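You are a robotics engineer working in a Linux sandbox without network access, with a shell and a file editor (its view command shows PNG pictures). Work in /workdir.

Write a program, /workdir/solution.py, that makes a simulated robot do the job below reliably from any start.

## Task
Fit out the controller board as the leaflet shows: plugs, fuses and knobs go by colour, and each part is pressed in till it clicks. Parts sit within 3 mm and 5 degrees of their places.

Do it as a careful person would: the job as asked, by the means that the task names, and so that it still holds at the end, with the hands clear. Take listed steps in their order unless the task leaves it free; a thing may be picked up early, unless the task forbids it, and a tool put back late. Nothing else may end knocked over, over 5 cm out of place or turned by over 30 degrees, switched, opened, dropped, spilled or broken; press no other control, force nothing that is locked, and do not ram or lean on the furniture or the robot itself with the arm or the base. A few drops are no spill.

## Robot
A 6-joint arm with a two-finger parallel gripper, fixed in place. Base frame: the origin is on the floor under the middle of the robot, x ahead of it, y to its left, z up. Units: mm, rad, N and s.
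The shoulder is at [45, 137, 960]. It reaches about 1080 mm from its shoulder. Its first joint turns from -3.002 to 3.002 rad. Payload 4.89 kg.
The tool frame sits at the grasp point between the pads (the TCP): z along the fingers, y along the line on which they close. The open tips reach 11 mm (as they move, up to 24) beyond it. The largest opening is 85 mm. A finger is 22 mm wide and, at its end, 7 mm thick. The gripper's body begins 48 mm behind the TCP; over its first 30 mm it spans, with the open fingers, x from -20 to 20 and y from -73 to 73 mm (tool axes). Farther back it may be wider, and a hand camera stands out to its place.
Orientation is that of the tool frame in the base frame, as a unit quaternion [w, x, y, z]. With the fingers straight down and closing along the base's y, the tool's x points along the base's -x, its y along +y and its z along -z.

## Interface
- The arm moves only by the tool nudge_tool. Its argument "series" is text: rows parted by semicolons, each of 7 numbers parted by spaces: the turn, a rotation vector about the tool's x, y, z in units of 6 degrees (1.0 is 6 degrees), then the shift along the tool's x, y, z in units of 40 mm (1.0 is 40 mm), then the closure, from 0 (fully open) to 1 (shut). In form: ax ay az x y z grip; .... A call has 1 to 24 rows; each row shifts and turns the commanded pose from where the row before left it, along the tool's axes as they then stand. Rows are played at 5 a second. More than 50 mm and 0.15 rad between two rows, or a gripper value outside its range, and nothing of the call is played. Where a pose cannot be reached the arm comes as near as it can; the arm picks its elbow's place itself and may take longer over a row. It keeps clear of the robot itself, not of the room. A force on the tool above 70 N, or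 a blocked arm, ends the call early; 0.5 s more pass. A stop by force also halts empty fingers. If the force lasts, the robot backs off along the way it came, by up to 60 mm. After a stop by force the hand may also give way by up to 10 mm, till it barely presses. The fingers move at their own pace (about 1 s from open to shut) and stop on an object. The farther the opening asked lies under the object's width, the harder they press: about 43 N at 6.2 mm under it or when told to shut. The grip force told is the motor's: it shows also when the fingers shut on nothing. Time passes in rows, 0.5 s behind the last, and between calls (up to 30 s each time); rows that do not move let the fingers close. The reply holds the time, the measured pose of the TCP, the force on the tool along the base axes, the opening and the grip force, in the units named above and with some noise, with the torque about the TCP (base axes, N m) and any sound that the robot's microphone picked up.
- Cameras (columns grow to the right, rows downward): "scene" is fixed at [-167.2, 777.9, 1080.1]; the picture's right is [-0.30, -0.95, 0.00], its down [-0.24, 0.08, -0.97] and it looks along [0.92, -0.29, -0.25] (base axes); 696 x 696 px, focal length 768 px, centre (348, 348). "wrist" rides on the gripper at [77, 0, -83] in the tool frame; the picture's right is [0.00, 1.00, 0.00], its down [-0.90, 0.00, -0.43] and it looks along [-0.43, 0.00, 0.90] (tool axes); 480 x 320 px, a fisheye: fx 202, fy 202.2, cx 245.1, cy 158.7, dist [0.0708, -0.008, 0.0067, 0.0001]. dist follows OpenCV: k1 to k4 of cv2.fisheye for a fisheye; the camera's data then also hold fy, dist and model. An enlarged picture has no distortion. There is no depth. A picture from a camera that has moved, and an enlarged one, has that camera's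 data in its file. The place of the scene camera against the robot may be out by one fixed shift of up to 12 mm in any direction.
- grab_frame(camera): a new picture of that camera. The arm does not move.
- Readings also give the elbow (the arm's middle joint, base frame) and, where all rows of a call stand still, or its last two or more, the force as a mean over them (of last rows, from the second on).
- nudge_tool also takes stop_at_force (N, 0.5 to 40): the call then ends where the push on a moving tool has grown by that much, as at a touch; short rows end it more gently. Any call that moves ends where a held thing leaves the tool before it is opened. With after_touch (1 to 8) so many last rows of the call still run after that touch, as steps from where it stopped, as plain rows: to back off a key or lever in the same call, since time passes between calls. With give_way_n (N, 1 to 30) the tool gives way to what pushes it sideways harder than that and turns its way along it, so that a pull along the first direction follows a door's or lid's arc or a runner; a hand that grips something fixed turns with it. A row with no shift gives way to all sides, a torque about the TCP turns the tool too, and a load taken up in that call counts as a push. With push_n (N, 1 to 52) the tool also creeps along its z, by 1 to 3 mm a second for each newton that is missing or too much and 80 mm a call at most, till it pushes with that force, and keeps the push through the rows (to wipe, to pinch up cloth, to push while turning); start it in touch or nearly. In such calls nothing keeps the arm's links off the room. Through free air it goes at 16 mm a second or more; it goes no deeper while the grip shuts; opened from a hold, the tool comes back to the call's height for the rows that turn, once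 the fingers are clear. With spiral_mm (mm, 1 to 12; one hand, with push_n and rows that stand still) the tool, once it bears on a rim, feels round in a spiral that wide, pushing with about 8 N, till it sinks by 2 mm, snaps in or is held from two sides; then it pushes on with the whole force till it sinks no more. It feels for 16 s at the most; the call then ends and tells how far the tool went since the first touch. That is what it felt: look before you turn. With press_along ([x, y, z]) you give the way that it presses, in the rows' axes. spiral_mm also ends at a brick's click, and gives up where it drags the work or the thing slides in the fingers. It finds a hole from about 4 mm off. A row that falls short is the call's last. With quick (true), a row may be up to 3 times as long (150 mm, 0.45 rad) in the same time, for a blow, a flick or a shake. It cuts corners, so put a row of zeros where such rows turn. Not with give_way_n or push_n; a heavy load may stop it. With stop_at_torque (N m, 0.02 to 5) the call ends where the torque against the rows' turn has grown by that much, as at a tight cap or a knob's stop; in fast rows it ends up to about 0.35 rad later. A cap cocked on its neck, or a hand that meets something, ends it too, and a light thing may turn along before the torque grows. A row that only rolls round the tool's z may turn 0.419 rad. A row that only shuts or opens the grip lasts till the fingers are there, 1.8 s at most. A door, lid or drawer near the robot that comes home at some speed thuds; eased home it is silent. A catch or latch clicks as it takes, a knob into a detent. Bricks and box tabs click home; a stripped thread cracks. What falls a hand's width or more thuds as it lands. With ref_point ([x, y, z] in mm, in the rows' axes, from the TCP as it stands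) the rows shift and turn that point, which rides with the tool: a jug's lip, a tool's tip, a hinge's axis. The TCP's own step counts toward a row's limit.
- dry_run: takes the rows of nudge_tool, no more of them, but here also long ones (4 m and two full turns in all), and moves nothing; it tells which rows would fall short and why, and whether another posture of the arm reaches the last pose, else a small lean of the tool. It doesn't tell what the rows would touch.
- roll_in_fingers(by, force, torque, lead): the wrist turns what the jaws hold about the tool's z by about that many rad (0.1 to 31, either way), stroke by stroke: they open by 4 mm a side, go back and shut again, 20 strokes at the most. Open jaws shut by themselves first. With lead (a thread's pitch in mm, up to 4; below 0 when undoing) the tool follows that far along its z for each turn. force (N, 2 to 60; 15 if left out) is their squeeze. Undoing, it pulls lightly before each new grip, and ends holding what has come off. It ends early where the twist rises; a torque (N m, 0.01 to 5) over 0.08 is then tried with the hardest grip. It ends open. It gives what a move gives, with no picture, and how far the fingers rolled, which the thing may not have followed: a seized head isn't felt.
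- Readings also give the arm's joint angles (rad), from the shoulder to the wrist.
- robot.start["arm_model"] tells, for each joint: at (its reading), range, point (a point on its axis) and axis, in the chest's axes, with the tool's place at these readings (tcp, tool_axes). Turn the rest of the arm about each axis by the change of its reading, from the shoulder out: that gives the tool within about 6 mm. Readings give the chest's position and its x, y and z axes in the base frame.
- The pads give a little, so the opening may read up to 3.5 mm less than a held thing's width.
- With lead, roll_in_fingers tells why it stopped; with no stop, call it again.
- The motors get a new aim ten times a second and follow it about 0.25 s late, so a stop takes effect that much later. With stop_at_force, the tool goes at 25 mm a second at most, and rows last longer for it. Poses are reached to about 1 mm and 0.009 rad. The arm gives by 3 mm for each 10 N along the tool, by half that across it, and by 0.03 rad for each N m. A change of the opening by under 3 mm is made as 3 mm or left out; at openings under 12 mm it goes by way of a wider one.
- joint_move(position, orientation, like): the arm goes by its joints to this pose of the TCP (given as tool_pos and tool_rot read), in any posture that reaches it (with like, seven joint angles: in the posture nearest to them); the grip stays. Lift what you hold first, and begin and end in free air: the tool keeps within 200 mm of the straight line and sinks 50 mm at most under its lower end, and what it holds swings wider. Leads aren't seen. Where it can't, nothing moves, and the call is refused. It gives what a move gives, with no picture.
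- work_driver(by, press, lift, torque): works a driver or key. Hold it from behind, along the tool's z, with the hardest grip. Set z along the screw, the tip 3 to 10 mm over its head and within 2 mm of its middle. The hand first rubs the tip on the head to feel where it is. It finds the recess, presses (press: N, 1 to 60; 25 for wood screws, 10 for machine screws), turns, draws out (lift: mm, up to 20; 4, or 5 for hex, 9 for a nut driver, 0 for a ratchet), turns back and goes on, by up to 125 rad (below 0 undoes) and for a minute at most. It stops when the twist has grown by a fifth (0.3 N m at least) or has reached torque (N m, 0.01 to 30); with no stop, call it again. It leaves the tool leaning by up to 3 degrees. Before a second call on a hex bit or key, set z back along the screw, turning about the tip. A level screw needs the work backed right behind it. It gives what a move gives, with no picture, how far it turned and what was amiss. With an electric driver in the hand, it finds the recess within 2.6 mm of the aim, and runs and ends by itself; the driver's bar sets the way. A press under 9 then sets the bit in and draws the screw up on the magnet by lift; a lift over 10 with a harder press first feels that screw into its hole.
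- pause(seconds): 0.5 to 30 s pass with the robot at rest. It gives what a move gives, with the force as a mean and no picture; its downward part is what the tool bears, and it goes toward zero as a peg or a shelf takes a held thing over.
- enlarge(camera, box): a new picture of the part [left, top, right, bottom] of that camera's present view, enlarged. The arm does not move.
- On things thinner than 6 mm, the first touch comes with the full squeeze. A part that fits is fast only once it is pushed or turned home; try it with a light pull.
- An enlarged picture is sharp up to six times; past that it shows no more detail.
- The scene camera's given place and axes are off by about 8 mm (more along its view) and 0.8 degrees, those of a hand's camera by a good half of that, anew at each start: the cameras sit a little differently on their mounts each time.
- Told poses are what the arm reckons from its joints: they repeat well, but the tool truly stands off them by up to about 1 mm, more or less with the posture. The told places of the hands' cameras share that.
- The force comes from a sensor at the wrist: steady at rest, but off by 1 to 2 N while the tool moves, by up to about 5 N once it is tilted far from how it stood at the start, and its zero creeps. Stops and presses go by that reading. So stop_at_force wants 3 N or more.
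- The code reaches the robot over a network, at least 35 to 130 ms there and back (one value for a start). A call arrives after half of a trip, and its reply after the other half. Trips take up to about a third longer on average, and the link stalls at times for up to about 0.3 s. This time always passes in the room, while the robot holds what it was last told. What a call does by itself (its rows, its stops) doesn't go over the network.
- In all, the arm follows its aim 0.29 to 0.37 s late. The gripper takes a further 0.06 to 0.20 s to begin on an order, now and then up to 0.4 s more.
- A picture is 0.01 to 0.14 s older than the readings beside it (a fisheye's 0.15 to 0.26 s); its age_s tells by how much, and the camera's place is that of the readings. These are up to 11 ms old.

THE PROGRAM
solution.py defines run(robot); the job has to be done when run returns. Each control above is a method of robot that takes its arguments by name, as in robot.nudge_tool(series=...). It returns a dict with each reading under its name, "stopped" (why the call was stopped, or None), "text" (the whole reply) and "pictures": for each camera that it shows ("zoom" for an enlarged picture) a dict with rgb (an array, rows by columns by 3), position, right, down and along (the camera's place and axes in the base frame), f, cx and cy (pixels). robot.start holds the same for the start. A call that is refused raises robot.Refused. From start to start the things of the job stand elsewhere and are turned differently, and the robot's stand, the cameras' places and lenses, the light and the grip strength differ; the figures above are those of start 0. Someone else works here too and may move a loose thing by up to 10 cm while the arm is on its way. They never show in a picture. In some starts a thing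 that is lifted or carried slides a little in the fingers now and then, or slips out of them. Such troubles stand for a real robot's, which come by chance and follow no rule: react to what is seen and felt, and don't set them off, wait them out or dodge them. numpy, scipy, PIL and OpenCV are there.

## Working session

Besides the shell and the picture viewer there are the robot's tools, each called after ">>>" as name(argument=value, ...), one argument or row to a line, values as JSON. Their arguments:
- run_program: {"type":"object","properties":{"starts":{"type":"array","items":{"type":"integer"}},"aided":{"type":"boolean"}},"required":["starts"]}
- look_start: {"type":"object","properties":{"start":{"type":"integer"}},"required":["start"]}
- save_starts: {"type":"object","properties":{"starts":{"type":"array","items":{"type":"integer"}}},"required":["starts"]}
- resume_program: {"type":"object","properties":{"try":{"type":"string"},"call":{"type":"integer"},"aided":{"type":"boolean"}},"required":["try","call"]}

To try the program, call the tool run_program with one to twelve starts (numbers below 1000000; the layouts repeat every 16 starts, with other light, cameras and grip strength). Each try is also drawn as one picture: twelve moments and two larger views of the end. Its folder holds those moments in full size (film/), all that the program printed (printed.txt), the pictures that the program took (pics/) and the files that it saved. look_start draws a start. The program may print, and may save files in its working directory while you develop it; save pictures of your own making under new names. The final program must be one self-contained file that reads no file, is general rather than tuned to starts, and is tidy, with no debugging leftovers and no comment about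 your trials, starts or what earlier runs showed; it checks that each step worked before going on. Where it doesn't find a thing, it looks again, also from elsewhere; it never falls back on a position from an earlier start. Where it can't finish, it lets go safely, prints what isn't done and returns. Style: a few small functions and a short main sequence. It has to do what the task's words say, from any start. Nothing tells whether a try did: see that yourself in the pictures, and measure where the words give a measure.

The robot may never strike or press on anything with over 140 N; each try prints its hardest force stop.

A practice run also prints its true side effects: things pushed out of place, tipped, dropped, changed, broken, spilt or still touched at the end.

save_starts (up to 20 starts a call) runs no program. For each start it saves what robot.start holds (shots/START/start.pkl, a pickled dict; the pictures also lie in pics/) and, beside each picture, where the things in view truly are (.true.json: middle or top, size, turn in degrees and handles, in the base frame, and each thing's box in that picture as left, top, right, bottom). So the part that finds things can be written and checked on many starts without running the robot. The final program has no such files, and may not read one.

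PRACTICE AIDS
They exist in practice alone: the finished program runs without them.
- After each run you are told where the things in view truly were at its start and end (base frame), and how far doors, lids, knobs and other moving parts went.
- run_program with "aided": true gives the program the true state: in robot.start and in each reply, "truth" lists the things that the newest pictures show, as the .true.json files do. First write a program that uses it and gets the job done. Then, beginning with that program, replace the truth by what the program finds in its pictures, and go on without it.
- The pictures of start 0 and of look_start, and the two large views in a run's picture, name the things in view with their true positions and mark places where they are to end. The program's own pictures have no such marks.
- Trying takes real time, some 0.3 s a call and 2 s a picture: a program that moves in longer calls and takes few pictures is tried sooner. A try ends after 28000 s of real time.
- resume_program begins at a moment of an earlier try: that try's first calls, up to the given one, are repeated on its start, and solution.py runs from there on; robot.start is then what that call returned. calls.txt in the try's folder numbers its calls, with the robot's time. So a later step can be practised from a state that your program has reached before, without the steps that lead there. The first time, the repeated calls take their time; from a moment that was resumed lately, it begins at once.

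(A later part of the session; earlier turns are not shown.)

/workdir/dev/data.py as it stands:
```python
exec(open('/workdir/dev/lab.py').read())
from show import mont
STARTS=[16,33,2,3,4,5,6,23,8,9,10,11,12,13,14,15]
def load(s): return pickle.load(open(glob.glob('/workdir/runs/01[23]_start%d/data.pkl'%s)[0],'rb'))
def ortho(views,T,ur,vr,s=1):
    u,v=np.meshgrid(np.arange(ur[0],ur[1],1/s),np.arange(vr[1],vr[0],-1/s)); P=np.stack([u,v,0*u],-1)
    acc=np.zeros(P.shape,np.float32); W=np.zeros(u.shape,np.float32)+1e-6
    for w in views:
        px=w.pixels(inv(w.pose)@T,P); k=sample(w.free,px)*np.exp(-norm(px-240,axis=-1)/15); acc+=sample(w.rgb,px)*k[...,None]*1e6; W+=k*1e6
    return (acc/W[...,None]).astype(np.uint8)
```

```bash
cd /workdir/runs; for s in 228 229 230 231 902 905; do echo == $s; grep -E "height|PULL|top |UPSET|TROUBLE" 024_start$s/log.txt | grep -v keep | cut -c1-130; done
```

```text
== 228
 219.3 PULL green plug
 231.1 height green plug 0.77 [0.07 1.07 0.38] true z 784.0
 257.8 top 0.040371908328797446 None
 264.0 height green plug 0.75 [0.18 0.03 0.89] true z 784.0
 316.2 height orange plug 0.78 [ 0.21 -0.53  0.44] true z 784.0
 358.0 PULL blue plug
 369.1 height blue plug 0.78 [-0.27 -0.34  1.81] true z 785.0
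 395.6 top -0.15962809167124803 None
 402.2 height blue plug 0.79 [-0.24 -0.92  0.9 ] true z 784.0
 463.2 height grey plug 0.62 [-0.28 -0.46  0.5 ] true z 784.0
 524.2 PULL copper transformer
 537.7 height copper transformer 0.85 [-0.07 -0.28  0.32] true z 787.0
 594.0 height white relay 0.73 [-0.03 -0.4  -0.24] true z 787.0
 682.2 PULL white relay
 693.8 height white relay 0.88 [-0.01 -0.19 -0.11] true z 787.0
 785.6 height white relay 0.73 [-0.02  0.25  0.08] true z 787.0
 878.3 PULL purple card
 891.2 height purple card 0.82 [ 0.05 -0.04 -0.22] true z 792.0
 992.6 height purple card 0.96 [0.43 0.33 0.05] true z 792.0
1131.7 PULL red fuse
1142.7 height red fuse 0.34 [0.37 0.67 4.28] true z 778.0
1235.5 height red fuse 0.9 [ 0.32 -0.34  0.65] true z 783.0
1289.5 height blue fuse 0.91 [0.52 0.21 0.16] true z 783.0
1350.1 PULL yellow fuse
1362.1 height yellow fuse 0.93 [0.29 0.26 1.24] true z 784.0
1388.6 top 0.04037190832877258 None
1394.9 height yellow fuse 0.93 [0.32 0.07 0.27] true z 783.0
1445.6 height red knob 0.8 [0.06 0.03 0.06] true z 786.0
1490.6 PULL white knob
1502.2 height white knob 0.64 [-0.06 -0.71  1.01] true z 786.0
1558.4 height blue knob 0.73 [ 0.02 -0.33  0.59] true z 786.0
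== 229
 222.0 height green plug 0.7 [0.21 0.69 0.08] true z 784.0
 278.6 PULL orange plug
 289.7 height orange plug 0.73 [ 0.19 -0.53  0.58] true z 784.0
 343.4 height blue plug 0.73 [ 0.27 -0.12  0.09] true z 784.0
 437.1 PULL grey plug
 451.2 height grey plug 0.68 [ 0.17 -0.35  0.37] true z 784.0
 592.8 height copper transformer 0.87 [-0.01 -0.22  0.22] true z 787.0
 644.7 PULL white relay
 659.0 height white relay 0.89 [-0.08 -0.2  -0.2 ] true z 787.0
 762.1 height white relay 0.91 [-0.08 -0.2  -0.26] true z 787.0
 851.5 PULL white relay
 864.6 height white relay 0.88 [-0.05 -0.23 -0.03] true z 787.0
 975.3 height purple card 0.88 [ 0.09  0.55 -0.05] true z 792.0
1027.9 PULL purple card
1041.8 height purple card 0.88 [-0.08 -0.27  0.32] true z 792.0
1158.0 height red fuse 0.97 [ 0.53 -0.46  0.82] true z 783.0
1253.7 PULL blue fuse
1266.8 height blue fuse 0.28 [-0.19 -0.11  1.96] true z 778.0
1367.6 height blue fuse 0.86 [ 0.25 -0.02  0.24] true z 783.0
1468.1 height yellow fuse 0.91 [-0.16 -0.1   0.37] true z 783.0
1512.3 PULL red knob
1524.4 height red knob 0.78 [ 0.06 -0.08  0.18] true z 786.0
1577.6 height white knob 0.66 [ 0.02 -0.03  0.25] true z 786.0
1623.2 PULL blue knob
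1636.4 height blue knob 0.74 [ 0.05 -0.02  0.21] true z 786.0
== 230
 218.3 PULL green plug
 229.6 height green plug 0.8 [-0.11  0.3   0.4 ] true z 784.0
 342.5 height orange plug 0.85 [0.22 0.77 0.06] true z 784.0
 389.2 PULL blue plug
 401.5 height blue plug 0.88 [0.2  0.22 2.19] true z 785.0
 431.1 top -0.21661359136906455 None
 437.7 height blue plug 0.86 [0.   0.68 0.09] true z 784.0
 544.4 height grey plug 0.69 [0.43 0.12 0.1 ] true z 784.0
 587.1 PULL copper transformer
 598.1 height copper transformer 0.65 [ 0.15  0.17 -0.04] true z 787.0
 632.0 TROUBLE white relay stopped in row 15: the held thing left the tool; the commanded pose is now the measured one
 719.5 height white relay 0.88 [-0.35 -0.26  0.4 ] true z 787.0
 811.6 PULL white relay
 824.6 height white relay 0.91 [ 0.12 -0.13  0.02] true z 787.0
 919.1 height white relay 0.93 [ 0.15  0.03 -0.22] true z 787.0
1016.2 PULL purple card
1029.6 height purple card 0.71 [-0.11 -0.25  2.95] true z 793.0
1077.7 height purple card 0.8 [-0.2  -0.79 -0.14] true z 792.0
1184.5 height purple card 0.9 [ 0.09  0.77 -0.16] true z 792.0
1216.5 TROUBLE red fuse stopped in row 8: the held thing left the tool; the commanded pose is now the measured one
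1444.5 PULL red fuse
1455.2 height red fuse 0.84 [0.25 0.19 0.3 ] true z 783.0
1555.8 height blue fuse 0.8 [-0.17  0.33  0.39] true z 783.0
1654.2 PULL yellow fuse
1665.1 height yellow fuse 0.85 [0.22 0.74 1.95] true z 785.0
1714.4 height yellow fuse 0.8 [0.56 0.28 0.19] true z 783.0
1767.8 height red knob 0.85 [0.11 0.23 0.09] true z 786.0
1819.8 PULL white knob
1832.8 height white knob 0.66 [ 0.3   0.37 -0.07] true z 786.0
1863.8 TROUBLE blue knob stopped in row 5: the held thing left the tool; the commanded pose is now the measured one
1948.5 height blue knob 0.76 [ 0.22  0.4  -0.08] true z 786.0
== 231
 188.4 height green plug 0.76 [ 0.04 -0.47  0.36] true z 784.0
 231.2 PULL orange plug
 242.5 height orange plug 0.84 [ 0.11 -0.    0.55] true z 784.0
 305.6 height blue plug 0.75 [ 0.16 -0.53  0.42] true z 784.0
 354.7 PULL grey plug
 366.6 height grey plug 0.92 [0.38 0.48 1.57] true z 785.0
 398.2 top 0.26718350393914037 None
 404.8 height grey plug 0.78 [0.38 0.02 0.13] true z 784.0
 479.1 height copper transformer 0.84 [-0.17 -0.28  0.25] true z 787.0
 571.5 PULL white relay
 585.5 height white relay 0.93 [-0.13 -0.4  -0.05] true z 787.0
 641.0 height white relay 0.84 [ 0.19 -0.23 -0.01] true z 787.0
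 684.9 PULL white relay
 696.6 height white relay 0.94 [ 0.05 -0.05 -0.27] true z 787.0
 801.4 height purple card 0.78 [ 0.3   0.46 -0.12] true z 792.0
 900.9 PULL purple card
 912.4 height purple card 0.27 [-0.6  -0.74  3.91] true z 799.0
 961.2 height purple card 0.81 [ 0.02 -0.1   0.77] true z 792.0
1022.5 height red fuse 0.91 [ 0.33 -0.25  0.51] true z 783.0
1114.2 PULL blue fuse
1127.7 height blue fuse 0.84 [-0.33 -0.1   1.82] true z 784.0
1155.1 top 0.5671835039391837 None
1161.7 height blue fuse 0.88 [-0.31 -0.26  0.62] true z 783.0
1268.3 height yellow fuse 0.86 [0.43 0.06 0.21] true z 783.0
1316.9 PULL red knob
1329.2 height red knob 0.8 [0.09 0.01 0.06] true z 786.0
1381.8 height white knob 0.62 [ 0.07 -0.16  0.29] true z 786.0
1429.8 PULL blue knob
1442.5 height blue knob 0.79 [-0.07 -0.71  0.81] true z 786.0
== 902
 221.3 PULL green plug
 233.6 height green plug 0.72 [-0.13  0.75  0.15] true z 784.0
 347.9 height orange plug 0.74 [ 0.29 -0.16  0.02] true z 784.0
 395.1 PULL blue plug
 407.2 height blue plug 0.84 [0.14 0.59 1.91] true z 786.0
 438.3 top -0.252903041543032 None
 445.0 height blue plug 0.75 [ 0.24 -0.51  0.29] true z 784.0
 465.1 TROUBLE grey plug there is no way there
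 490.7 TROUBLE grey plug the part has moved
 599.1 height grey plug 0.73 [ 0.18  0.06 -0.04] true z 784.0
 599.1 UPSET 4 [579.96 551.51 750.69]
 702.7 TROUBLE copper transformer the part does not go in
 775.4 PULL copper transformer
 788.5 height copper transformer 0.83 [-0.11 -0.13  0.2 ] true z 787.0
 903.1 height white relay 0.83 [ 0.11  0.03 -0.23] true z 787.0
 944.3 PULL white relay
 955.8 height white relay 0.86 [ 0.19 -0.26 -0.15] true z 787.0
1010.4 height white relay 0.86 [ 0.05 -0.29 -0.08] true z 787.0
1111.8 PULL purple card
1126.5 height purple card 0.68 [-0.06 -0.78  2.61] true z 793.0
1153.2 top -1.3538440912675753 None
1160.7 height purple card 0.8 [-0.22 -0.03  0.42] true z 792.0
1274.0 height purple card 0.8 [-0.16  0.39  0.08] true z 792.0
1274.0 UPSET 10 [580.59 552.15 750.69]
1377.8 PULL red fuse
1390.5 height red fuse 0.92 [-0.28  0.45  0.26] true z 783.0
1489.6 height blue fuse 0.9 [-0.04 -0.38  0.67] true z 783.0
1633.2 PULL yellow fuse
1645.1 height yellow fuse 0.94 [0.01 0.19 1.69] true z 784.0
1672.6 top 0.3141617736647433 None
1679.3 height yellow fuse 0.94 [-0.02 -0.03  0.35] true z 783.0
1732.9 height red knob 0.76 [ 0.05 -0.08  0.15] true z 786.0
1780.9 PULL white knob
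1793.4 height white knob 0.65 [ 0.05 -0.34  0.48] true z 786.0
1793.4 UPSET 15 [581.04 552.21 750.72]
1889.8 height blue knob 0.76 [ 0.07 -0.01  0.21] true z 786.0
== 905
 250.2 height green plug 0.71 [-0.05  0.18 -0.13] true z 784.0
 355.1 PULL orange plug
 368.0 height orange plug 0.76 [ 0.42 -0.48  0.46] true z 784.0
 481.3 height blue plug 0.75 [ 0.15  0.01 -0.02] true z 784.0
 529.5 PULL grey plug
 541.2 height grey plug 0.76 [ 0.36 -0.33  0.5 ] true z 784.0
 541.2 UPSET 4 [651.43 550.83 749.84]
 629.8 height copper transformer 0.88 [ 0.21 -0.23 -0.14] true z 787.0
 723.5 PULL white relay
 735.4 height white relay 0.87 [ 0.08 -0.09 -0.28] true z 787.0
 851.8 height white relay 0.86 [-0.13 -0.19  0.02] true z 787.0
 943.6 PULL white relay
 957.1 height white relay 0.85 [ 0.   -0.15 -0.13] true z 787.0
1017.3 height purple card 0.92 [0.12 0.67 0.23] true z 792.0
1069.3 PULL purple card
1082.4 height purple card 0.95 [ 0.18 -0.09  0.58] true z 792.0
1082.4 UPSET 10 [651.99 551.57 749.75]
1220.0 height red fuse 0.84 [ 0.37 -0.15  0.52] true z 783.0
1318.5 PULL blue fuse
1330.2 height blue fuse 0.89 [ 0.12 -0.29  0.65] true z 783.0
1480.5 height yellow fuse 0.9 [0.37 0.25 0.32] true z 783.0
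1537.8 PULL red knob
1550.1 height red knob 0.8 [0.   0.02 0.13] true z 786.0
1611.7 height white knob 0.65 [0.09 0.01 0.22] true z 786.0
1611.7 UPSET 15 [652.58 551.92 749.61]
1694.4 PULL blue knob
1707.4 height blue knob 0.75 [-0.08 -0.24  0.41] true z 786.0
```

```bash
cd /workdir/runs; ls 024_start230 | head -30; awk '$1>1078 && $1<1186' 024_start230/log.txt | grep -v keep | cut -c1-220 | tail -42
```

```text
calls.txt
film
film.png
k001.pkl
k002.pkl
k003.pkl
k004.pkl
k005.pkl
k006.pkl
k007.pkl
k008.pkl
k009.pkl
k010.pkl
k011.pkl
k012.pkl
k013.pkl
k014.pkl
k015.pkl
k016.pkl
k017.pkl
k018.pkl
k019.pkl
k020.pkl
k021.pkl
k022.pkl
k023.pkl
k024.pkl
k025.pkl
k026.pkl
k027.pkl
1101.9 before 0.93 [-0.44 -0.36 -0.64]
1103.8       . 6 {'stop_at_force': 6} [253.22 -26.31  42.95] F [-0.21  0.21  0.1 ] w 49.3  
1106.2       . 8 {'stop_at_force': 5} [253.43 -26.38  30.45] F [ 0.   -0.57  0.7 ] w 49.3  
1108.2       . 1  [253.43 -26.38  30.55] F [ 0.   -0.57  0.4 ] w 41.9  
1108.2 gripped 41.9 [-0.34  0.14  0.02  0.   -0.    0.  ]
1109.5       . 3  [253.79 -25.6   45.65] F [-0.28 -0.57 -0.6 ] w 41.9  
1115.0       . 27  [245.39 -43.64  57.65] F [-0.21 -0.35 -0.2 ] w 41.9  
1116.3       . 27  [245.46 -43.71  57.45] F [-0.35 -0.07 -0.3 ] w 41.9  
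1118.8       . 9 {'stop_at_force': 4} [245.53 -43.5   37.85] F [-0.21 -0.21  0.2 ] w 41.9  
1120.8       . 9 {'stop_at_force': 3} [246.45 -43.57  30.65] F [-0.07 -0.07  0.4 ] w 41.9 stopped in row 7: the force on the tool changed by as much as was aske 
1122.0       . 1  [246.45 -43.57  30.65] F [ 0.14 -0.28  0.1 ] w 46.7  
1123.5       . 4  [246.38 -43.92  59.95] F [-0.07 -0.21 -0.1 ] w 46.7  
1125.2       . 1  [246.31 -43.99  60.35] F [ 0.   -0.14  0.1 ] w 85.1  
1127.9       . 10  [209.58 -16.81  84.95] F [ 0.64 -1.2   0.  ] w 85.1  
1131.5       . 14  [283.26 -17.44  85.05] F [-0.42  0.28  1.2 ] w 85.1  
1137.2       . 27  [213.52  -0.68  80.85] F [ 1.27 -1.27  0.6 ] w 85.1  
1138.5       . 27  [213.67  -0.83  81.15] F [ 1.42 -1.55  1.2 ] w 85.1  
1138.5 inspect purple card [246. -36.  13.] 1615 0.71 [ 0.18  0.06  0.61 -0.01  0.   -0.  ]
1138.5 move purple card (0.67, True, 42, array([ 80., -12.,  24.]), [50, 40], 0.6)
1142.0       . 1  [213.67  -0.83  81.05] F [ 1.2  -1.34  1.  ] w 49.3  
1147.5       . 31  [243.78 -52.62  97.85] F [-1.98  0.85 -0.5 ] w 49.3  
1149.6       . 31  [247.67 -58.2   58.75] F [-1.7   1.27 -0.2 ] w 49.3  
1149.6 before 0.86 [ 0.19 -0.16  0.22]
1151.6       . 6 {'stop_at_force': 6} [246.61 -58.84  42.35] F [-1.63  0.78  0.  ] w 49.3  
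1153.7       . 7 {'stop_at_force': 5} [247.18 -58.28  30.55] F [-1.49  1.2  -0.2 ] w 49.3  
1155.7       . 1  [247.1  -58.35  30.65] F [-1.49  1.34  0.1 ] w 41.9  
1155.7 gripped 41.9 [ 0.12 -0.16  0.17 -0.    0.   -0.01]
1157.0       . 3  [247.32 -58.13  47.25] F [-1.91  0.78 -1.2 ] w 41.9  
1162.5       . 30  [ 89.39 -30.94  92.15] F [-1.34  1.06 -0.7 ] w 41.9  
1164.4       . 30  [ 79.42 -28.9   85.75] F [-1.34  1.2  -0.5 ] w 41.9  
1164.4 in hand [0.89] [ 0.03  0.14 -0.44 -0.13 -0.02 -0.04]
1164.4 board 0.59 [-0.49 -1.16  0.01]
1168.0       . 21 {'stop_at_force': 4} [ 80.23 -30.02  70.15] F [-1.06  1.91  0.  ] w 41.9 stopped in row 15: the force on the tool changed by as much as was ask 
1168.0 touch [ 0.45 -0.24  5.8 ]
1172.0       . 16 {'stop_at_force': 28} [ 80.16 -29.95  63.05] F [-1.48 -2.34  2.4 ] w 41.9 stopped in row 16: the force on the tool changed by as much as was ask {'heard': 'snap'}
1175.2       . 14 {'stop_at_force': 31} [ 80.3  -29.24  62.35] F [-1.84 -0.99  2.9 ] w 41.9 stopped in row 13: the force on the tool changed by as much as was ask 
1175.2 pressed [ 0.52  0.54 -2.  ] 1
1177.0       . 1  [ 80.65 -28.32  61.35] F [-1.7   0.99 -0.2 ] w 46.7  
1178.5       . 4  [ 80.58 -28.53  91.05] F [-1.91  1.06 -0.9 ] w 46.7  
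1180.3       . 1  [ 80.51 -28.6   91.25] F [-1.7   1.13 -0.9 ] w 84.8  
1184.5       . 17  [111.4  -79.91  79.45] F [-1.7   1.55  0.  ] w 84.8  
1184.5 height purple card 0.9 [ 0.09  0.77 -0.16] true z 792.0
```

```bash
cd /workdir/runs; awk '$1>1832' 024_start230/log.txt | grep -v keep | grep -v still | cut -c1-220 | tail -70
```

```text
1832.8       . 15  [  83.77 -109.96   81.45] F [-2.12  0.99 -0.3 ] w 85.1  
1832.8 height white knob 0.66 [ 0.3   0.37 -0.07] true z 786.0
1836.4       . 14  [241.36 -80.44  52.45] F [-1.91  0.92  0.1 ] w 85.1  
1839.8       . 13  [244.47 -23.51  79.65] F [ 0.21 -0.35  1.3 ] w 85.1  
1843.8       . 16  [179.94 -46.28  91.45] F [-0.07 -0.5  -1.1 ] w 85.1  
1843.8 inspect blue knob [195. -24.  13.] 737 0.56 [-0.02  1.28  1.22  0.02  0.    2.18]
1843.8 move blue knob (0.15, True, 20, array([ 86., -48.,  29.]), [3, 5], -0.1)
1850.0       . 1  [179.94 -46.28  91.55] F [-0.35 -0.92 -1.  ] w 27.5  
1855.5       . 24  [192.64 -20.1   61.75] F [ 0.28 -0.14 -0.2 ] w 27.5  
1855.5 before 0.69 [ 0.32  0.57 -0.24]
1857.5       . 6 {'stop_at_force': 6} [194.69 -19.32  45.55] F [-0.28 -0.85 -0.5 ] w 27.5  
1859.6       . 7 {'stop_at_force': 5} [193.84 -19.89  33.55] F [ 0.   -0.71  0.1 ] w 27.5  
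1860.9       . 1  [193.84 -19.89  33.55] F [-0.14 -0.71  0.1 ] w 20.0  
1860.9 gripped 20.0 [ 0.33  0.22  0.36 -0.01  0.    0.  ]
1862.2       . 3  [194.05 -19.96  49.45] F [ 0.14 -0.99 -0.4 ] w 20.0  
1863.8       . 12  [146.69 -31.61 100.25] F [ 0.07 -1.06 -0.4 ] w 0.0 stopped in row 5: the held thing left the tool; the commanded pose is  
1863.8    raised at travel < hover < insert < handle < advance
1863.8 TROUBLE blue knob stopped in row 5: the held thing left the tool; the commanded pose is now the measured one
1865.1       . 1  [146.62 -31.54 100.25] F [ 0.   -0.57 -0.2 ] w 24.8  
1867.0       . 1  [146.69 -31.61 100.25] F [ 0.28 -0.57 -0.2 ] w 85.1  
1870.0       . 11  [-48.52 -51.27 164.05] F [ 0.99 -0.85  0.  ] w 85.1  
1872.6       . 9  [ 81.52 -50.35 166.35] F [ 0.35 -1.2  -0.2 ] w 85.1  
1875.2       . 9  [211.34 -53.18 168.65] F [ 0.64 -1.2   0.4 ] w 85.1  
1878.5       . 13  [311.16  32.99 175.85] F [-0.21 -1.2   0.1 ] w 85.1  
1881.1       . 9  [193.78  33.14 176.35] F [ 0.57 -0.99 -0.1 ] w 85.1  
1883.7       . 9  [ 78.45  34.08 175.45] F [ 0.43 -0.85  0.5 ] w 85.1  
1887.1       . 13  [128.02  95.79 179.15] F [-0.28 -0.99  0.1 ] w 85.1  
1889.7       . 9  [243.85  96.06 179.05] F [-0.42 -0.28 -0.1 ] w 85.1  
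1889.7 found blue knob [177. -36.  15.] 234
1896.5       . 14  [241.7  -71.17  54.15] F [-1.56  0.42  0.9 ] w 85.1  
1900.1       . 14  [211.94 -13.51  87.25] F [ 0.43 -1.13  1.2 ] w 85.1  
1903.9       . 15  [180.83 -83.47  83.15] F [-0.99  0.28 -0.6 ] w 85.1  
1903.9 inspect blue knob [177. -36.  15.] 465 0.56 [ 8.9  -0.29 10.    0.33 -1.62  0.05]
1903.9 move blue knob (0.35, True, 20, array([ 86., -48.,  29.]), [25, 65], 0.9)
1909.0       . 1  [180.83 -83.47  83.15] F [-0.78  0.35 -0.7 ] w 26.9  
1914.5       . 26  [182.55 -41.12  63.05] F [-0.99  0.28 -0.3 ] w 26.9  
1915.6       . 26  [182.55 -41.12  63.25] F [-1.06  0.35 -0.5 ] w 26.9  
1915.6 before 0.67 [-0.    0.27  0.1 ]
1917.6       . 6 {'stop_at_force': 6} [183.75 -41.61  47.75] F [-1.13  0.42 -0.1 ] w 26.9  
1919.9       . 8 {'stop_at_force': 5} [184.04 -40.9   35.45] F [-1.34  0.21 -0.4 ] w 26.9  
1921.2       . 1  [183.97 -40.97  35.35] F [-1.41  0.28  0.  ] w 19.5  
1921.2 gripped 19.5 [ 0.11 -0.39  0.32 -0.    0.   -0.  ]
1922.5       . 3  [183.89 -41.04  51.25] F [-0.99  0.42 -0.6 ] w 19.5  
1928.1       . 29  [107.39 -47.21  93.25] F [-0.28  1.13  2.  ] w 19.5  
1929.8       . 29  [105.7  -47.07  66.75] F [-0.71  1.27  2.5 ] w 19.5  
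1929.8 in hand [0.72] [ 0.49  0.55 -0.72 -0.17  0.04  0.  ]
1929.8 board 0.6 [ 0.53  0.42 -0.  ]
1934.2       . 21 {'stop_at_force': 4} [105.01 -47.42  47.05] F [-0.64  0.78  3.2 ] w 19.5 stopped in row 18: the force on the tool changed by as much as was ask 
1934.2 touch [-0.14 -0.14  1.71]
1936.6       . 13 {'stop_at_force': 26} [105.5  -47.35  45.35] F [-0.85  0.99  6.8 ] w 19.5 stopped in row 9: the force on the tool changed by as much as was aske {'heard': 'snap'}
1939.0       . 14 {'stop_at_force': 29} [105.57 -47.28  42.65] F [-0.85  1.98  1.3 ] w 19.5 stopped in row 9: the force on the tool changed by as much as was aske 
1939.0 pressed [ 0.42  0.   -2.69] 1
1940.1       . 1  [104.37 -47.07  43.95] F [-0.71  1.13  2.1 ] w 25.3  
1941.6       . 4  [104.58 -47.    73.15] F [-0.64  1.2   1.8 ] w 25.3  
1943.7       . 1  [103.59 -48.27  72.75] F [-1.91 -1.91  1.9 ] w 85.1  
1948.5       . 20  [112.05 -86.24 105.45] F [-1.63  0.49 -0.1 ] w 85.1  
1948.5 height blue knob 0.76 [ 0.22  0.4  -0.08] true z 786.0
1950.1       . 4  [111.06 -85.53 185.45] F [-1.34  0.63 -0.8 ] w 85.1  
```

```bash
cd /workdir/runs; awk '$1>1030 && $1<1083' 024_start905/log.txt | grep -v keep | grep -v still | cut -c1-220 | tail -20; echo; awk '$1>1650' 024_start905/log.txt | grep -v keep | grep -v still | cut -c1-220 | tail -30; ls 024_start905/film; ls 024_start905 | grep -v pkl
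```

```text
1048.0 gripped 42.2 [ 0.67 -0.71 -0.22 -0.01 -0.   -0.  ]
1049.4       . 3  [156.35  76.09  49.75] F [0.85 0.28 0.  ] w 42.2  
1055.0       . 33  [ 92.47 -12.46 116.25] F [ 2.26  3.68 -0.5 ] w 42.2  
1057.6       . 33  [ 79.89 -30.29  82.65] F [ 1.84  3.39 -0.3 ] w 42.2  
1057.6 in hand [0.94] [-0.11 -0.23 -0.7  -0.27  0.13  0.27]
1057.6 board 0.91 [-0.03  0.38  0.08]
1061.3       . 21 {'stop_at_force': 4} [ 79.97 -30.13  67.15] F [1.98 4.24 0.8 ] w 42.2 stopped in row 15: the force on the tool changed by as much as was ask 
1061.3 touch [0.1  0.56 6.33]
1065.7       . 16 {'stop_at_force': 28} [ 80.26 -30.83  59.95] F [2.12 4.24 2.6 ] w 42.2 stopped in row 16: the force on the tool changed by as much as was ask {'heard': 'snap'}
1069.3       . 14 {'stop_at_force': 31} [ 80.11 -30.55  55.85] F [ 1.48  4.31 30.7 ] w 42.2  
1069.3 pressed [ 0.24  0.13 -4.97] 1
1069.3 PULL purple card
1070.5       . 2  [ 80.11 -30.55  55.85] F [ 1.41  4.38 30.9 ] w 42.2  
1072.5       . 6  [ 80.11 -30.41  55.95] F [ 1.41  4.38 25.3 ] w 42.2  
1074.6       . 1  [ 80.11 -30.41  55.95] F [ 2.9   4.17 -0.7 ] w 47.5  
1076.2       . 4  [ 80.47 -28.5   73.25] F [ 2.33  4.31 -1.1 ] w 47.5  
1078.1       . 1  [ 80.47 -28.5   73.35] F [ 2.47  4.03 -1.1 ] w 85.1  
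1082.4       . 17  [111.11 -79.75  78.75] F [ 1.27  3.25 -0.1 ] w 85.1  
1082.4 height purple card 0.95 [ 0.18 -0.09  0.58] true z 792.0
1082.4 UPSET 10 [651.99 551.57 749.75]

1656.5       . 13  [ 234.92 -125.83   85.73] F [-1.48 -0.35  2.  ] w 85.1  
1660.6       . 16  [ 175.61 -154.23   76.23] F [2.76 1.2  0.3 ] w 85.1  
1660.6 inspect blue knob [ 204. -117.    9.] 865 0.56 [-0.43  1.62 -0.66 -0.02  0.04  0.01]
1660.6 move blue knob (0.14, True, 20, array([ 86., -48.,  29.]), [0, 0], -0.0)
1665.1       . 1  [ 175.61 -154.23   76.33] F [2.9  1.06 0.5 ] w 27.0  
1670.7       . 28  [ 203.66 -121.47   94.23] F [ 0.5  -0.21  0.6 ] w 27.0  
1672.3       . 28  [ 203.87 -121.54   55.73] F [ 0.07 -0.64  1.2 ] w 27.0  
1672.3 before 0.67 [-0.12 -0.25 -0.22]
1674.5       . 6 {'stop_at_force': 6} [ 203.3  -120.55   39.33] F [ 0.35 -0.64  1.1 ] w 27.0  
1676.7       . 7 {'stop_at_force': 5} [ 203.8  -119.91   26.83] F [-0.21 -0.35  1.6 ] w 27.0  
1678.1       . 1  [ 203.8  -119.91   26.83] F [-0.14 -0.42  1.6 ] w 19.8  
1678.1 gripped 19.8 [-0.61 -0.2   0.59  0.   -0.01  0.  ]
1679.5       . 3  [ 204.08 -119.91   42.73] F [ 0.07 -0.64  0.8 ] w 19.8  
1683.2       . 14  [ 84.17 -49.23  76.53] F [-0.21 -0.35  1.1 ] w 19.8  
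1683.2 in hand [0.78] [-0.03  0.2   0.02  0.19 -0.01 -0.  ]
1683.2 board 0.84 [ 0.04 -0.63  0.08]
1687.9       . 21 {'stop_at_force': 4} [ 85.07 -48.7   56.23] F [ 0.07 -0.35  1.6 ] w 19.8 stopped in row 20: the force on the tool changed by as much as was ask 
1687.9 touch [0.33 0.39 1.52]
1690.8       . 12 {'stop_at_force': 26} [ 84.86 -48.77  53.53] F [ 0.57 -0.28  1.4 ] w 19.8 stopped in row 11: the force on the tool changed by as much as was ask {'heard': 'snap'}
1694.4       . 14 {'stop_at_force': 29} [ 85.99 -48.35  48.43] F [ 0.08 -8.84 26.5 ] w 19.8  
1694.4 pressed [ 1.25  0.75 -6.28] 1
1694.4 PULL blue knob
1695.7       . 2  [ 85.92 -48.27  48.43] F [ 0.29 -8.91 26.2 ] w 19.8  
1697.7       . 6  [ 85.99 -48.2   48.43] F [ 1.84 -5.23 19.3 ] w 19.8  
1700.4       . 1  [ 85.99 -48.2   48.43] F [ 0.   -0.14  1.2 ] w 25.1  
1702.0       . 4  [ 85.49 -48.56  69.33] F [-0.28 -0.    0.7 ] w 25.1  
1704.2       . 1  [ 85.21 -48.13  70.43] F [ 0.28 -0.71  2.7 ] w 85.5  
1707.4       . 12  [111.26 -86.01 104.33] F [0.71 2.12 0.  ] w 85.1  
1707.4 height blue knob 0.75 [-0.08 -0.24  0.41] true z 786.0
1709.3       . 4  [111.9  -86.79 184.33] F [ 0.63  1.77 -0.1 ] w 85.1  
00_0s.png
01_51s.png
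02_95s.png
03_181s.png
04_288s.png
05_452s.png
06_670s.png
07_873s.png
08_1082s.png
09_1208s.png
10_1498s.png
11_1709s.png
calls.txt
film
film.png
log.txt
pics
printed.txt
solution.py
```

```bash
cd /workdir/runs; awk '$1>445 && $1<790' 024_start902/log.txt | grep -v "keep" | grep -v still | cut -c1-200 | grep -vE "^ *[0-9.]+ +\. [0-9]+  \[" 
```

```text
 461.8 inspect grey plug [-154.  105.   11.] 1204 0.83 [ 0.04 -0.46  0.26  0.03 -0.03 -3.13]
 461.8 move grey plug (0.17, False, 31, array([146., -21.,  14.]), [6, 15], 0.3)
 465.1    raised at travel < take < handle < advance < fit
 465.1 TROUBLE grey plug there is no way there
 482.6 inspect grey plug [-154.  105.   11.] 1190 0.72 [-0.16 -0.17  0.33 -0.   -0.   -3.14]
 482.6 move grey plug (0.21, False, 31, array([146., -21.,  14.]), [13, 30], -0.5)
 490.7 before 0.06 [0.12 0.18 0.18]
 490.7    raised at take < handle < advance < fit < run
 490.7 TROUBLE grey plug the part has moved
 511.7 inspect grey plug [-154.  106.   11.] 972 0.77 [ 5.61 -0.8  29.85 -0.42  0.46 -2.95]
 511.7 move grey plug (0.24, False, 31, array([146., -11.,  14.]), [15, 15], -0.3)
 519.0 before 0.83 [ 0.41 -0.04  0.17]
 521.1       . 6 {'stop_at_force': 6} [-140.74  125.17   40.71] F [-1.13  0.14  0.  ] w 38.4  
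 523.2       . 7 {'stop_at_force': 5} [-142.01  125.88   28.41] F [-1.06  0.64 -0.5 ] w 38.4  
 524.8 gripped 31.5 [ 0.48  0.55  0.37 -0.   -0.   -0.  ]
 536.2       . 10 {'stop_at_force': 4} [145.88 -15.98  40.41] F [-0.99 -0.71  0.2 ] w 31.5  
 538.1       . 8 {'stop_at_force': 3} [146.03 -15.13  34.61] F [-0.5  -0.07  0.9 ] w 31.5 stopped in row 7: the force on the tool changed by as much as was aske 
 554.9 inspect grey plug [146. -22.  13.] 1128 0.65 [-0.1   0.47 -0.44 -0.   -0.02 -3.14]
 554.9 move grey plug (0.54, True, 31, array([70., 55., 24.]), [50, 40], 0.6)
 565.4 before 0.8 [ 0.3  -0.14  0.32]
 567.4       . 6 {'stop_at_force': 6} [146.15 -39.03  46.01] F [0.21 1.2  0.7 ] w 37.6  
 569.6       . 7 {'stop_at_force': 5} [146.01 -39.03  34.01] F [0.07 1.06 0.2 ] w 37.6  
 570.9 gripped 31.5 [-0.03  0.07 -0.04 -0.   -0.   -0.  ]
 579.8 in hand [0.98] [-0.03 -0.31  0.66  0.18 -0.01  0.15]
 579.8 board 0.87 [-0.17  0.19  0.05]
 583.5       . 21 {'stop_at_force': 4} [70.14 33.69 57.91] F [-0.07  1.77  1.  ] w 31.5 stopped in row 14: the force on the tool changed by as much as was ask 
 583.5 touch [ 0.25 -0.04  7.17]
 587.6       . 17 {'stop_at_force': 28} [70.28 33.55 49.61] F [-1.42 -2.4  27.2 ] w 31.5  {'heard': 'snap'}
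 587.6 pressed [ 0.39 -0.18 -1.13] 1
 599.1 height grey plug 0.73 [ 0.18  0.06 -0.04] true z 784.0
 599.1 UPSET 4 [579.96 551.51 750.69]
 634.5 calibrate [ 0.39  0.23 -0.15] [ 0.16 -1.56  0.05] 0.8014517 [579.93 551.89 750.69]
 634.5 calibrate [0.02 0.   0.  ] [ 0.01 -0.09 -0.  ] 0.8013054 [579.93 551.89 750.69]
 634.5 calibrate [-0. -0. -0.] [-0.  0.  0.] 0.80139005 [579.93 551.89 750.69]
 652.4 inspect copper transformer [177.  55.  25.] 803 0.68 [-0.45 -0.57 -0.51 -0.02 -0.01  0.  ]
 652.4 move copper transformer (0.06, True, 30, array([27.,  6., 23.]), [0, 0], 0.0)
 660.9 before 0.82 [ 0.21  0.66 -0.06]
 662.9       . 6 {'stop_at_force': 6} [173.5   54.27  56.11] F [-0.21  0.07 -0.6 ] w 37.2  
 665.1       . 7 {'stop_at_force': 5} [173.57  54.62  44.01] F [-0.21 -0.07  0.  ] w 37.2  
 666.4 gripped 30.0 [-0.05  0.41 -0.   -0.01  0.    0.  ]
 671.6 in hand [0.46, 0.71] [0.35 0.1  2.32 0.05 0.54 0.92]
 671.6 board 0.85 [0.3  0.23 0.01]
 674.1       . 22 {'stop_at_force': 4} [27.75  2.2  74.21] F [-0.07  0.21 -0.1 ] w 27.9 stopped in row 6: the force on the tool changed by as much as was aske 
 674.1 touch [ 0.   -0.03 18.3 ]
 679.6 in hand [0.6] [ 0.56  0.28  0.21 -0.09 -0.04  0.14]
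 679.6 board 0.8 [0.45 0.3  0.02]
 681.3       . 21 {'stop_at_force': 4} [22.86  5.44 73.71] F [-0.35  1.63 -2.2 ] w 27.9 stopped in row 5: the force on the tool changed by as much as was aske 
 681.3 touch [ 0.06  0.22 18.  ]
 686.9 in hand [0.6, 0.6] [ 0.02 -0.43 -0.17 -0.06 -0.1   0.15]
 686.9 board 0.84 [-0.38  0.11  0.06]
 689.2       . 21 {'stop_at_force': 4} [27.93  1.22 73.91] F [-0.78  0.21  0.2 ] w 27.9 stopped in row 5: the force on the tool changed by as much as was aske 
 689.2 touch [ 0.11  0.69 17.99]
 694.8 in hand [0.54, 0.63] [-0.45 -0.84  0.07  0.1   0.01  0.17]
 694.8 board 0.78 [ 0.47  0.14 -0.01]
 697.2       . 21 {'stop_at_force': 4} [23.74  5.11 73.41] F [ 0.57  2.97 -2.  ] w 27.9 stopped in row 6: the force on the tool changed by as much as was aske 
 697.2 touch [-0.51  0.8  17.65]
 702.7    raised at insert < handle < advance < fit < run
 702.7 TROUBLE copper transformer the part does not go in
 707.1       . 9 {'stop_at_force': 4} [   4.7  -141.9    47.21] F [-0.07  0.78  0.3 ] w 27.9 stopped in row 6: the force on the tool changed by as much as was aske 
 724.4 inspect copper transformer [   6. -138.   28.] 1091 0.67 [  1.95  -0.81 -11.81  -0.02  -0.01  -3.05]
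 724.4 move copper transformer (0.06, True, 30, array([27.,  6., 23.]), [4, 5], 0.1)
 737.4 before 0.96 [0.12 0.28 0.04]
 739.5       . 6 {'stop_at_force': 6} [   3.64 -134.19   49.11] F [0.  0.  0.7] w 37.2  
 741.6       . 7 {'stop_at_force': 5} [   4.35 -134.76   37.41] F [-0.28 -0.28  0.2 ] w 37.2  
 742.9 gripped 30.0 [ 0.16 -0.4  -0.1  -0.    0.    0.  ]
 746.9 in hand [0.98] [ 0.11 -0.1  -0.33 -0.26  0.01 -0.  ]
 746.9 board 0.86 [-0.27 -0.07  0.07]
 751.0       . 21 {'stop_at_force': 4} [26.49  7.9  64.21] F [-0.07  0.07  0.7 ] w 30.0 stopped in row 17: the force on the tool changed by as much as was ask 
 751.0 touch [-0.49 -0.2   3.58]
 757.0       . 8 {'stop_at_force': 4} [27.2   7.9  64.21] F [-0.14  0.14  0.6 ] w 30.0 stopped in row 3: the force on the tool changed by as much as was aske 
 757.0 felt [ 0.22 -0.2   3.58]
 763.3 in hand [0.95] [ 0.37  0.05  0.   -0.04 -0.1  -0.04]
 763.3 board 0.77 [ 0.09 -0.03  0.02]
 768.0       . 21 {'stop_at_force': 4} [29.56  6.21 61.31] F [ 0.42 -0.14  0.8 ] w 30.0 stopped in row 20: the force on the tool changed by as much as was ask 
 768.0 touch [0.69 0.41 0.74]
 771.6       . 16 {'stop_at_force': 38} [29.49  6.   60.11] F [-1.49 -4.31  2.8 ] w 30.0 stopped in row 15: the force on the tool changed by as much as was ask {'heard': 'snap'}
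 775.4       . 18 {'stop_at_force': 40} [29.56  6.21 56.81] F [-0.35 -2.47  0.3 ] w 30.0 stopped in row 16: the force on the tool changed by as much as was ask 
 775.4 pressed [ 0.69  0.41 -3.76] 1
 775.4 PULL copper transformer
 788.5 height copper transformer 0.83 [-0.11 -0.13  0.2 ] true z 787.0
```

```bash
cd /workdir/runs; grep -h calibrate 024_start*/log.txt | cut -c1-140; awk '$1>1200 && $1<1446' 024_start230/log.txt | grep -v "keep" | grep -v still | cut -c1-200 | grep -vE "^ *[0-9.]+ +\. [0-9]+  \["
```

```text
  30.2 calibrate [-1.9   4.23  5.91] [-2.01  0.58  3.03] 0.87934786 [544.   445.52 750.6 ]
  30.2 calibrate [-0.01 -0.    0.  ] [0.   0.03 0.03] 0.8795886 [544.   445.52 750.6 ]
  30.2 calibrate [-0. -0.  0.] [-0.  0.  0.] 0.87958455 [544.   445.52 750.6 ]
  31.7 calibrate [-5.07  1.95  6.77] [ 3.15 -3.52 10.56] 0.8465008 [650.41 480.07 750.48]
  31.7 calibrate [-0.02  0.03  0.01] [0.15 0.05 0.11] 0.84617585 [650.41 480.07 750.47]
  31.7 calibrate [ 0. -0. -0.] [-0.01 -0.01 -0.  ] 0.84631294 [650.41 480.07 750.48]
  30.0 calibrate [-5.64  6.57 -0.13] [11.31  4.72  5.92] 0.7229654 [579.15 550.21 750.42]
  30.0 calibrate [-0.02  0.16  0.02] [0.74 0.   0.31] 0.7232587 [579.16 550.22 750.45]
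  30.0 calibrate [0. 0. 0.] [ 0.01 -0.   -0.02] 0.725014 [579.15 550.22 750.45]
  34.3 calibrate [ 4.34 -1.97  0.65] [-4.83  6.94  0.37] 0.82737887 [721.71 410.11 750.17]
  34.3 calibrate [-0.01 -0.01 -0.  ] [-0.04  0.04 -0.01] 0.8277329 [721.71 410.11 750.17]
  34.3 calibrate [-0. -0.  0.] [-0.01 -0.    0.  ] 0.82746035 [721.71 410.11 750.17]
  31.3 calibrate [-4.12 -5.36  8.26] [  2.01   6.94 -13.24] 0.8187091 [579.68 551.48 750.69]
  31.3 calibrate [-0.03 -0.01  0.  ] [-0.06  0.15 -0.06] 0.81863385 [579.68 551.48 750.69]
  31.3 calibrate [ 0.01 -0.    0.  ] [-0.01 -0.05 -0.01] 0.8187965 [579.68 551.48 750.69]
 634.5 calibrate [ 0.39  0.23 -0.15] [ 0.16 -1.56  0.05] 0.8014517 [579.93 551.89 750.69]
 634.5 calibrate [0.02 0.   0.  ] [ 0.01 -0.09 -0.  ] 0.8013054 [579.93 551.89 750.69]
 634.5 calibrate [-0. -0. -0.] [-0.  0.  0.] 0.80139005 [579.93 551.89 750.69]
1325.7 calibrate [-0.36 -0.26  0.05] [-1.03  1.05 -0.4 ] 0.8096831 [580.76 552.34 750.72]
1325.7 calibrate [ 0. -0.  0.] [-0.01 -0.01 -0.01] 0.8097219 [580.76 552.34 750.72]
1325.7 calibrate [ 0.  0. -0.] [ 0.01 -0.01 -0.01] 0.81062955 [580.76 552.34 750.72]
1828.3 calibrate [0.31 0.12 0.01] [ 1.12 -0.65 -0.21] 0.8119717 [581.05 552.6  750.59]
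1828.3 calibrate [0.01 0.01 0.  ] [ 0.03 -0.03  0.02] 0.8118902 [581.05 552.6  750.59]
1828.3 calibrate [ 0.  0. -0.] [ 0.   -0.01 -0.01] 0.8116306 [581.05 552.6  750.59]
  34.6 calibrate [ 3.87 -1.82  0.92] [-3.31 -3.   -7.74] 0.77884734 [651.39 551.41 749.84]
  34.6 calibrate [ 0.04 -0.03 -0.  ] [-0.12 -0.18 -0.12] 0.77847576 [651.38 551.41 749.84]
  34.6 calibrate [ 0. -0.  0.] [-0.02 -0.01 -0.01] 0.7791684 [651.38 551.41 749.84]
 575.1 calibrate [-1.1   0.03  0.05] [-0.25  5.11  1.47] 0.7156912 [651.8  551.52 749.74]
 575.1 calibrate [-0.04  0.02  0.  ] [0.1  0.16 0.1 ] 0.7151499 [651.8  551.52 749.74]
 575.1 calibrate [-0.11  0.04  0.  ] [0.18 0.48 0.12] 0.71914154 [651.8  551.53 749.75]
1119.9 calibrate [1.32 0.26 0.08] [ 1.22 -6.   -2.07] 0.7596556 [652.29 551.82 749.63]
1119.9 calibrate [0.04 0.05 0.01] [ 0.19 -0.31  0.35] 0.7546265 [652.3  551.83 749.62]
1119.9 calibrate [-0.02 -0.   -0.01] [-0.02  0.06  0.04] 0.753881 [652.3  551.83 749.61]
1648.4 calibrate [-0.   -0.21 -0.06] [-0.56  0.07  0.76] 0.78293127 [652.67 552.25 749.67]
1648.4 calibrate [ 0.04 -0.01  0.01] [-0.06 -0.16 -0.01] 0.783561 [652.67 552.25 749.67]
1648.4 calibrate [-0.  0.  0.] [ 0.01  0.02 -0.01] 0.78320646 [652.67 552.25 749.67]
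1207.5 before 0.8 [-0.65  0.41  0.34]
1209.5       . 6 {'stop_at_force': 6} [-220.75  -61.53   55.15] F [-0.28 -0.28  0.2 ] w 12.8  
1211.8       . 8 {'stop_at_force': 5} [-219.41  -61.04   42.35] F [-0.35  0.07  0.2 ] w 12.8  
1213.1 gripped 6.1 [ 0.71 -0.01  0.31 -0.   -0.    0.  ]
1216.5    raised at travel < hover < insert < handle < advance
1216.5 TROUBLE red fuse stopped in row 8: the held thing left the tool; the commanded pose is now the measured one
1242.8 found red fuse [-184.  -83.   10.] 553
1259.7 inspect red fuse [-184.  -83.   10.] 703 0.76 [ 0.26  0.49  0.68  0.18  0.01 -0.11]
1259.7 move red fuse None
1272.6 shove [-187.3   -55.51   31.86] [-15.53 -57.96   0.  ]
1276.7       . 17 {'stop_at_force': 4} [-186.88  -55.63   32.95] F [-0.35 -0.78  0.6 ] w 0.0  
1282.2       . 27 {'stop_at_force': 5} [-202.24 -111.22   32.75] F [-0.14 -0.28  0.1 ] w 0.0  
1283.5       . 27 {'stop_at_force': 5} [-202.73 -113.84   32.95] F [ 0.   -0.71 -0.2 ] w 0.0  
1300.6 inspect red fuse [-200. -141.    9.] -152 0.16 [ 2.79 20.91 24.05  0.82 -1.01  2.6 ]
1315.4 found red fuse [-182. -110.    6.] 314
1330.7 inspect red fuse [-182. -110.    6.] 665 0.76 [ 0.52 -1.92 -0.01 -0.04 -0.   -0.01]
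1330.7 move red fuse None
1341.4 shove [-189.12  -84.23   30.36] [  6.21 -23.18   0.  ]
1345.6       . 17 {'stop_at_force': 4} [-188.97  -84.34   30.65] F [ 0.21 -0.49  0.4 ] w 0.0  
1348.7       . 12 {'stop_at_force': 5} [-183.01 -107.38   31.05] F [ 0.07 -0.64  0.  ] w 0.0  
1364.7 inspect red fuse [-176. -133.    5.] 633 0.66 [-0.05 -5.4  18.44  0.35 -0.09  0.11]
1364.7 move red fuse (1.41, False, 19, array([ -28., -123.,    4.]), [0, 0], 0.0)
1377.7 before 0.72 [0.26 0.69 0.29]
1379.7       . 6 {'stop_at_force': 6} [-180.31 -119.26   37.15] F [ 0.07 -0.64  0.3 ] w 26.4  
1382.0       . 8 {'stop_at_force': 5} [-179.6  -119.4    24.25] F [-0.14 -0.99  0.5 ] w 26.4  
1383.3 gripped 19.2 [ 0.44 -0.32  0.63 -0.    0.01 -0.  ]
1392.9       . 10 {'stop_at_force': 4} [ -26.58 -125.03   30.05] F [ 0.07 -1.06 -0.2 ] w 19.2  
1394.7       . 8 {'stop_at_force': 3} [ -25.02 -124.75   24.15] F [ 0.07 -0.64  0.6 ] w 19.2 stopped in row 7: the force on the tool changed by as much as was aske 
1412.5 inspect red fuse [ -19. -128.    3.] 635 0.76 [-0.63 -0.15  0.39 -0.03  0.   -0.01]
1412.5 move red fuse (1.77, True, 19, array([-88., -46.,  24.]), [58, 30], -0.5)
1420.0 before 0.95 [ 0.63 -0.09  0.06]
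1422.0       . 6 {'stop_at_force': 6} [   0.52 -140.91   34.45] F [-1.49  1.34  1.4 ] w 26.4  
1424.3       . 8 {'stop_at_force': 5} [   1.23 -140.06   22.05] F [-1.98  1.27  1.6 ] w 26.4  
1425.6 gripped 19.2 [-0.28  0.33 -0.    0.    0.   -0.  ]
1434.0 in hand [0.67] [-0.38  0.13 -0.21  0.02 -0.06 -0.02]
1434.0 board 0.63 [0.41 0.85 0.13]
1437.5       . 21 {'stop_at_force': 4} [-87.94 -63.86  61.65] F [-1.2   0.64  0.6 ] w 19.2 stopped in row 15: the force on the tool changed by as much as was ask 
1437.5 touch [0.26 0.37 6.12]
1441.2       . 15 {'stop_at_force': 24} [-87.87 -64.22  54.85] F [-1.2   0.07  1.9 ] w 19.2 stopped in row 15: the force on the tool changed by as much as was ask {'heard': 'snap'}
1444.5       . 13 {'stop_at_force': 27} [-87.8  -63.44  51.15] F [-1.91 -2.19 26.1 ] w 19.2  
1444.5 pressed [ 0.41  0.79 -4.38] 1
1444.5 PULL red fuse
```

```bash
cd /workdir/runs; for f in */log.txt; do grep calibrate $f | awk -v f=$f '{for(i=1;i<=NF;i++) if($i ~ /^0\.[0-9]{5,}$/) s=s" "substr($i,1,4)} END{print f, s}'; done | awk 'NF>1' | sort -k4 -n | cut -c1-200 | head -30; grep calibrate 023_start900/log.txt | cut -c1-130 | head -30
```

```text
014_start0/log.txt  0.80
014_start4/log.txt  0.82
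015_start100/log.txt  0.82
015_start116/log.txt  0.77
015_start20/log.txt  0.78
015_start36/log.txt  0.83
015_start4/log.txt  0.82
015_start52/log.txt  0.79
015_start68/log.txt  0.80
015_start84/log.txt  0.81
016_start4/log.txt  0.81
017_start16/log.txt  0.82
017_start2/log.txt  0.86
017_start23/log.txt  0.52
017_start3/log.txt  0.87
017_start33/log.txt  0.84
017_start4/log.txt  0.86
017_start5/log.txt  0.86
017_start6/log.txt  0.85
024_start230/log.txt  0.72 0.72 0.72
024_start905/log.txt  0.77 0.77 0.77 0.71 0.71 0.71 0.75 0.75 0.75 0.78 0.78 0.78
022_start215/log.txt  0.81 0.80 0.80
023_start225/log.txt  0.80 0.80 0.80
019_start201/log.txt  0.81 0.81 0.81
019_start202/log.txt  0.81 0.81 0.81
020_start213/log.txt  0.81 0.81 0.81
023_start901/log.txt  0.81 0.81 0.81 0.84 0.84 0.84 0.22 0.27 0.27 0.25 0.26 0.28 0.25 0.26 0.26 0.27 0.29 0.29 0.24 0.25 0.26 0.22 0.20 0.20 0.21 0.21 0.23
024_start902/log.txt  0.81 0.81 0.81 0.80 0.80 0.80 0.80 0.80 0.81 0.81 0.81 0.81
018_start16/log.txt  0.82 0.82 0.82
018_start9/log.txt  0.82 0.82 0.82
  31.2 calibrate [ 0.96 -2.98 -2.65] [ 1.18 14.42  8.72] 0.8604155 [544.55 445.55 750.93]
  31.2 calibrate [-0.03 -0.    0.  ] [-0.    0.12  0.05] 0.8607295 [544.55 445.54 750.93]
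  31.2 calibrate [-0. -0. -0.] [-0.01  0.01 -0.  ] 0.86118543 [544.55 445.54 750.93]
 406.1 calibrate [ 0.02 -0.31  0.25] [ 0.32 -0.01  0.48] 0.8467233 [544.84 445.45 750.49]
 406.1 calibrate [ 0.  0. -0.] [0.01 0.   0.01] 0.8467865 [544.84 445.45 750.48]
 406.1 calibrate [ 0. -0.  0.] [ 0. -0. -0.] 0.8467393 [544.84 445.45 750.48]
 926.4 calibrate [-17.3   -3.84   1.44] [-28.   105.35 -91.43] 0.22132267 [532.04 478.97 741.07]
 926.4 calibrate [-4.    3.82 -3.37] [13.28 17.01 30.32] 0.23268446 [528.04 474.51 739.4 ]
 926.4 calibrate [ 0.01 -1.42  0.56] [-3.58 -0.92  3.38] 0.23869118 [527.49 474.95 739.25]
 959.8 calibrate [-7.48 -9.77  7.95] [ -8.33  17.6  -53.92] 0.26996955 [530.07 448.8  758.08]
 959.8 calibrate [19.12 -8.5  -3.89] [-23.46 -43.96   0.77] 0.28433523 [527.68 441.93 757.19]
 959.8 calibrate [0.4  0.97 0.34] [ 3.93 -1.79 -2.38] 0.28963575 [528.16 442.19 757.09]
 990.4 calibrate [ 0.53 -6.08  1.79] [-40.65 -25.52  58.31] 0.35532573 [538.45 439.76 749.23]
 990.4 calibrate [-8.83  6.57  0.83] [ 7.03  4.74 25.86] 0.36789304 [544.28 445.37 745.77]
 990.4 calibrate [0.89 2.21 0.1 ] [ 7.69 -4.03  1.19] 0.37742078 [544.16 445.79 745.93]
1020.5 calibrate [  4.25 -10.17  -1.6 ] [ 11.57 -33.62   6.71] 0.3612763 [553.59 434.54 743.47]
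1020.5 calibrate [-2.3   8.39  0.29] [12.99  4.55 -0.38] 0.39316183 [552.83 440.83 746.49]
1020.5 calibrate [3.9  4.95 0.74] [14.01 -8.55  6.29] 0.45397598 [550.   441.4  747.16]
1053.7 calibrate [3.08 1.83 3.33] [ -1.62  10.59 -55.25] 0.3650632 [541.65 441.74 748.49]
1053.7 calibrate [ 7.02 12.77 -5.56] [ 36.81 -39.72  59.25] 0.72215253 [544.65 445.33 750.68]
1053.7 calibrate [ 1.22  0.06 -0.71] [-0.81 -6.21  5.27] 0.80045056 [544.86 445.56 750.76]
1375.1 calibrate [ -6.95  13.59 -10.87] [ 55.76 -47.52  62.36] 0.23216176 [549.71 402.14 762.12]
1375.1 calibrate [14.61  6.09 -0.58] [ 31.03 -77.45  -2.38] 0.23589012 [550.29 401.63 762.71]
1375.1 calibrate [0.03 0.53 1.29] [ 3.84 -1.78  1.47] 0.23855177 [549.79 401.27 762.42]
1408.8 calibrate [-1.55  2.98  8.66] [-47.38  26.04  39.22] 0.20847024 [554.13 420.09 749.49]
1408.8 calibrate [  2.7  -17.57  -3.83] [-75.94  -8.4   -2.88] 0.2272741 [555.35 420.21 743.88]
1408.8 calibrate [-0.46 -4.07  0.14] [-14.09  -0.5    8.93] 0.24749862 [555.74 420.17 743.12]
1438.4 calibrate [-26.07   6.85   6.56] [11.75 72.35 32.9 ] 0.23361887 [571.72 437.76 733.02]
1438.4 calibrate [-28.66  -1.86   6.43] [ 7.   61.64 98.98] 0.23717344 [585.13 436.73 724.87]
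1438.4 calibrate [-1.61 -0.95  1.13] [-2.17  5.12  4.44] 0.257626 [585.38 437.06 724.33]
```

```bash
cd /workdir; grep -E "keep" runs/024_start902/log.txt | awk '$1>480 && $1<520'; cat dev/kv.py | head -30
```

```text
 482.6       keep 25 inspect0
 482.6       keep 26 inspect
 490.7       keep 27 before
 511.7       keep 28 inspect0
 511.7       keep 29 inspect
 519.0       keep 30 before
exec(open('data.py').read())
K=kit(); run=glob.glob('/workdir/runs/'+sys.argv[1])[0]; ims=[];lab=[]
size=int(os.environ.get('S',380)); crop=int(os.environ.get('C',190))
for n in sys.argv[2:]:
    k=pickle.load(open(run+'/k%03d.pkl'%int(n.rstrip('r')),'rb'))
    for d in k['views']:
        v=unpack(d); v.rgb=(np.sqrt(v.rgb/255.)*255).astype(np.uint8)
        if k['T'] is None or n.endswith('r'): ims.append(cv2.resize(v.rgb,(size,size),interpolation=cv2.INTER_AREA))
        elif k['part'] is None: ims.append(cv2.resize(draw(v,BOARD,k['T']),(size,size),interpolation=cv2.INTER_AREA))
        else: ims.append(draw(v,K[k['part']].shape,k['T'],crop,size))
        lab.append(n+' '+k['tag'])
mont(ims,min(len(ims),1520//size),labels=lab)
```

```bash
cd /workdir/dev; export OMP_NUM_THREADS=1 OPENBLAS_NUM_THREADS=1; S=380 C=300 python3 kv.py 024_start902 26 27r 27 30
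```

```text
(no output)
```

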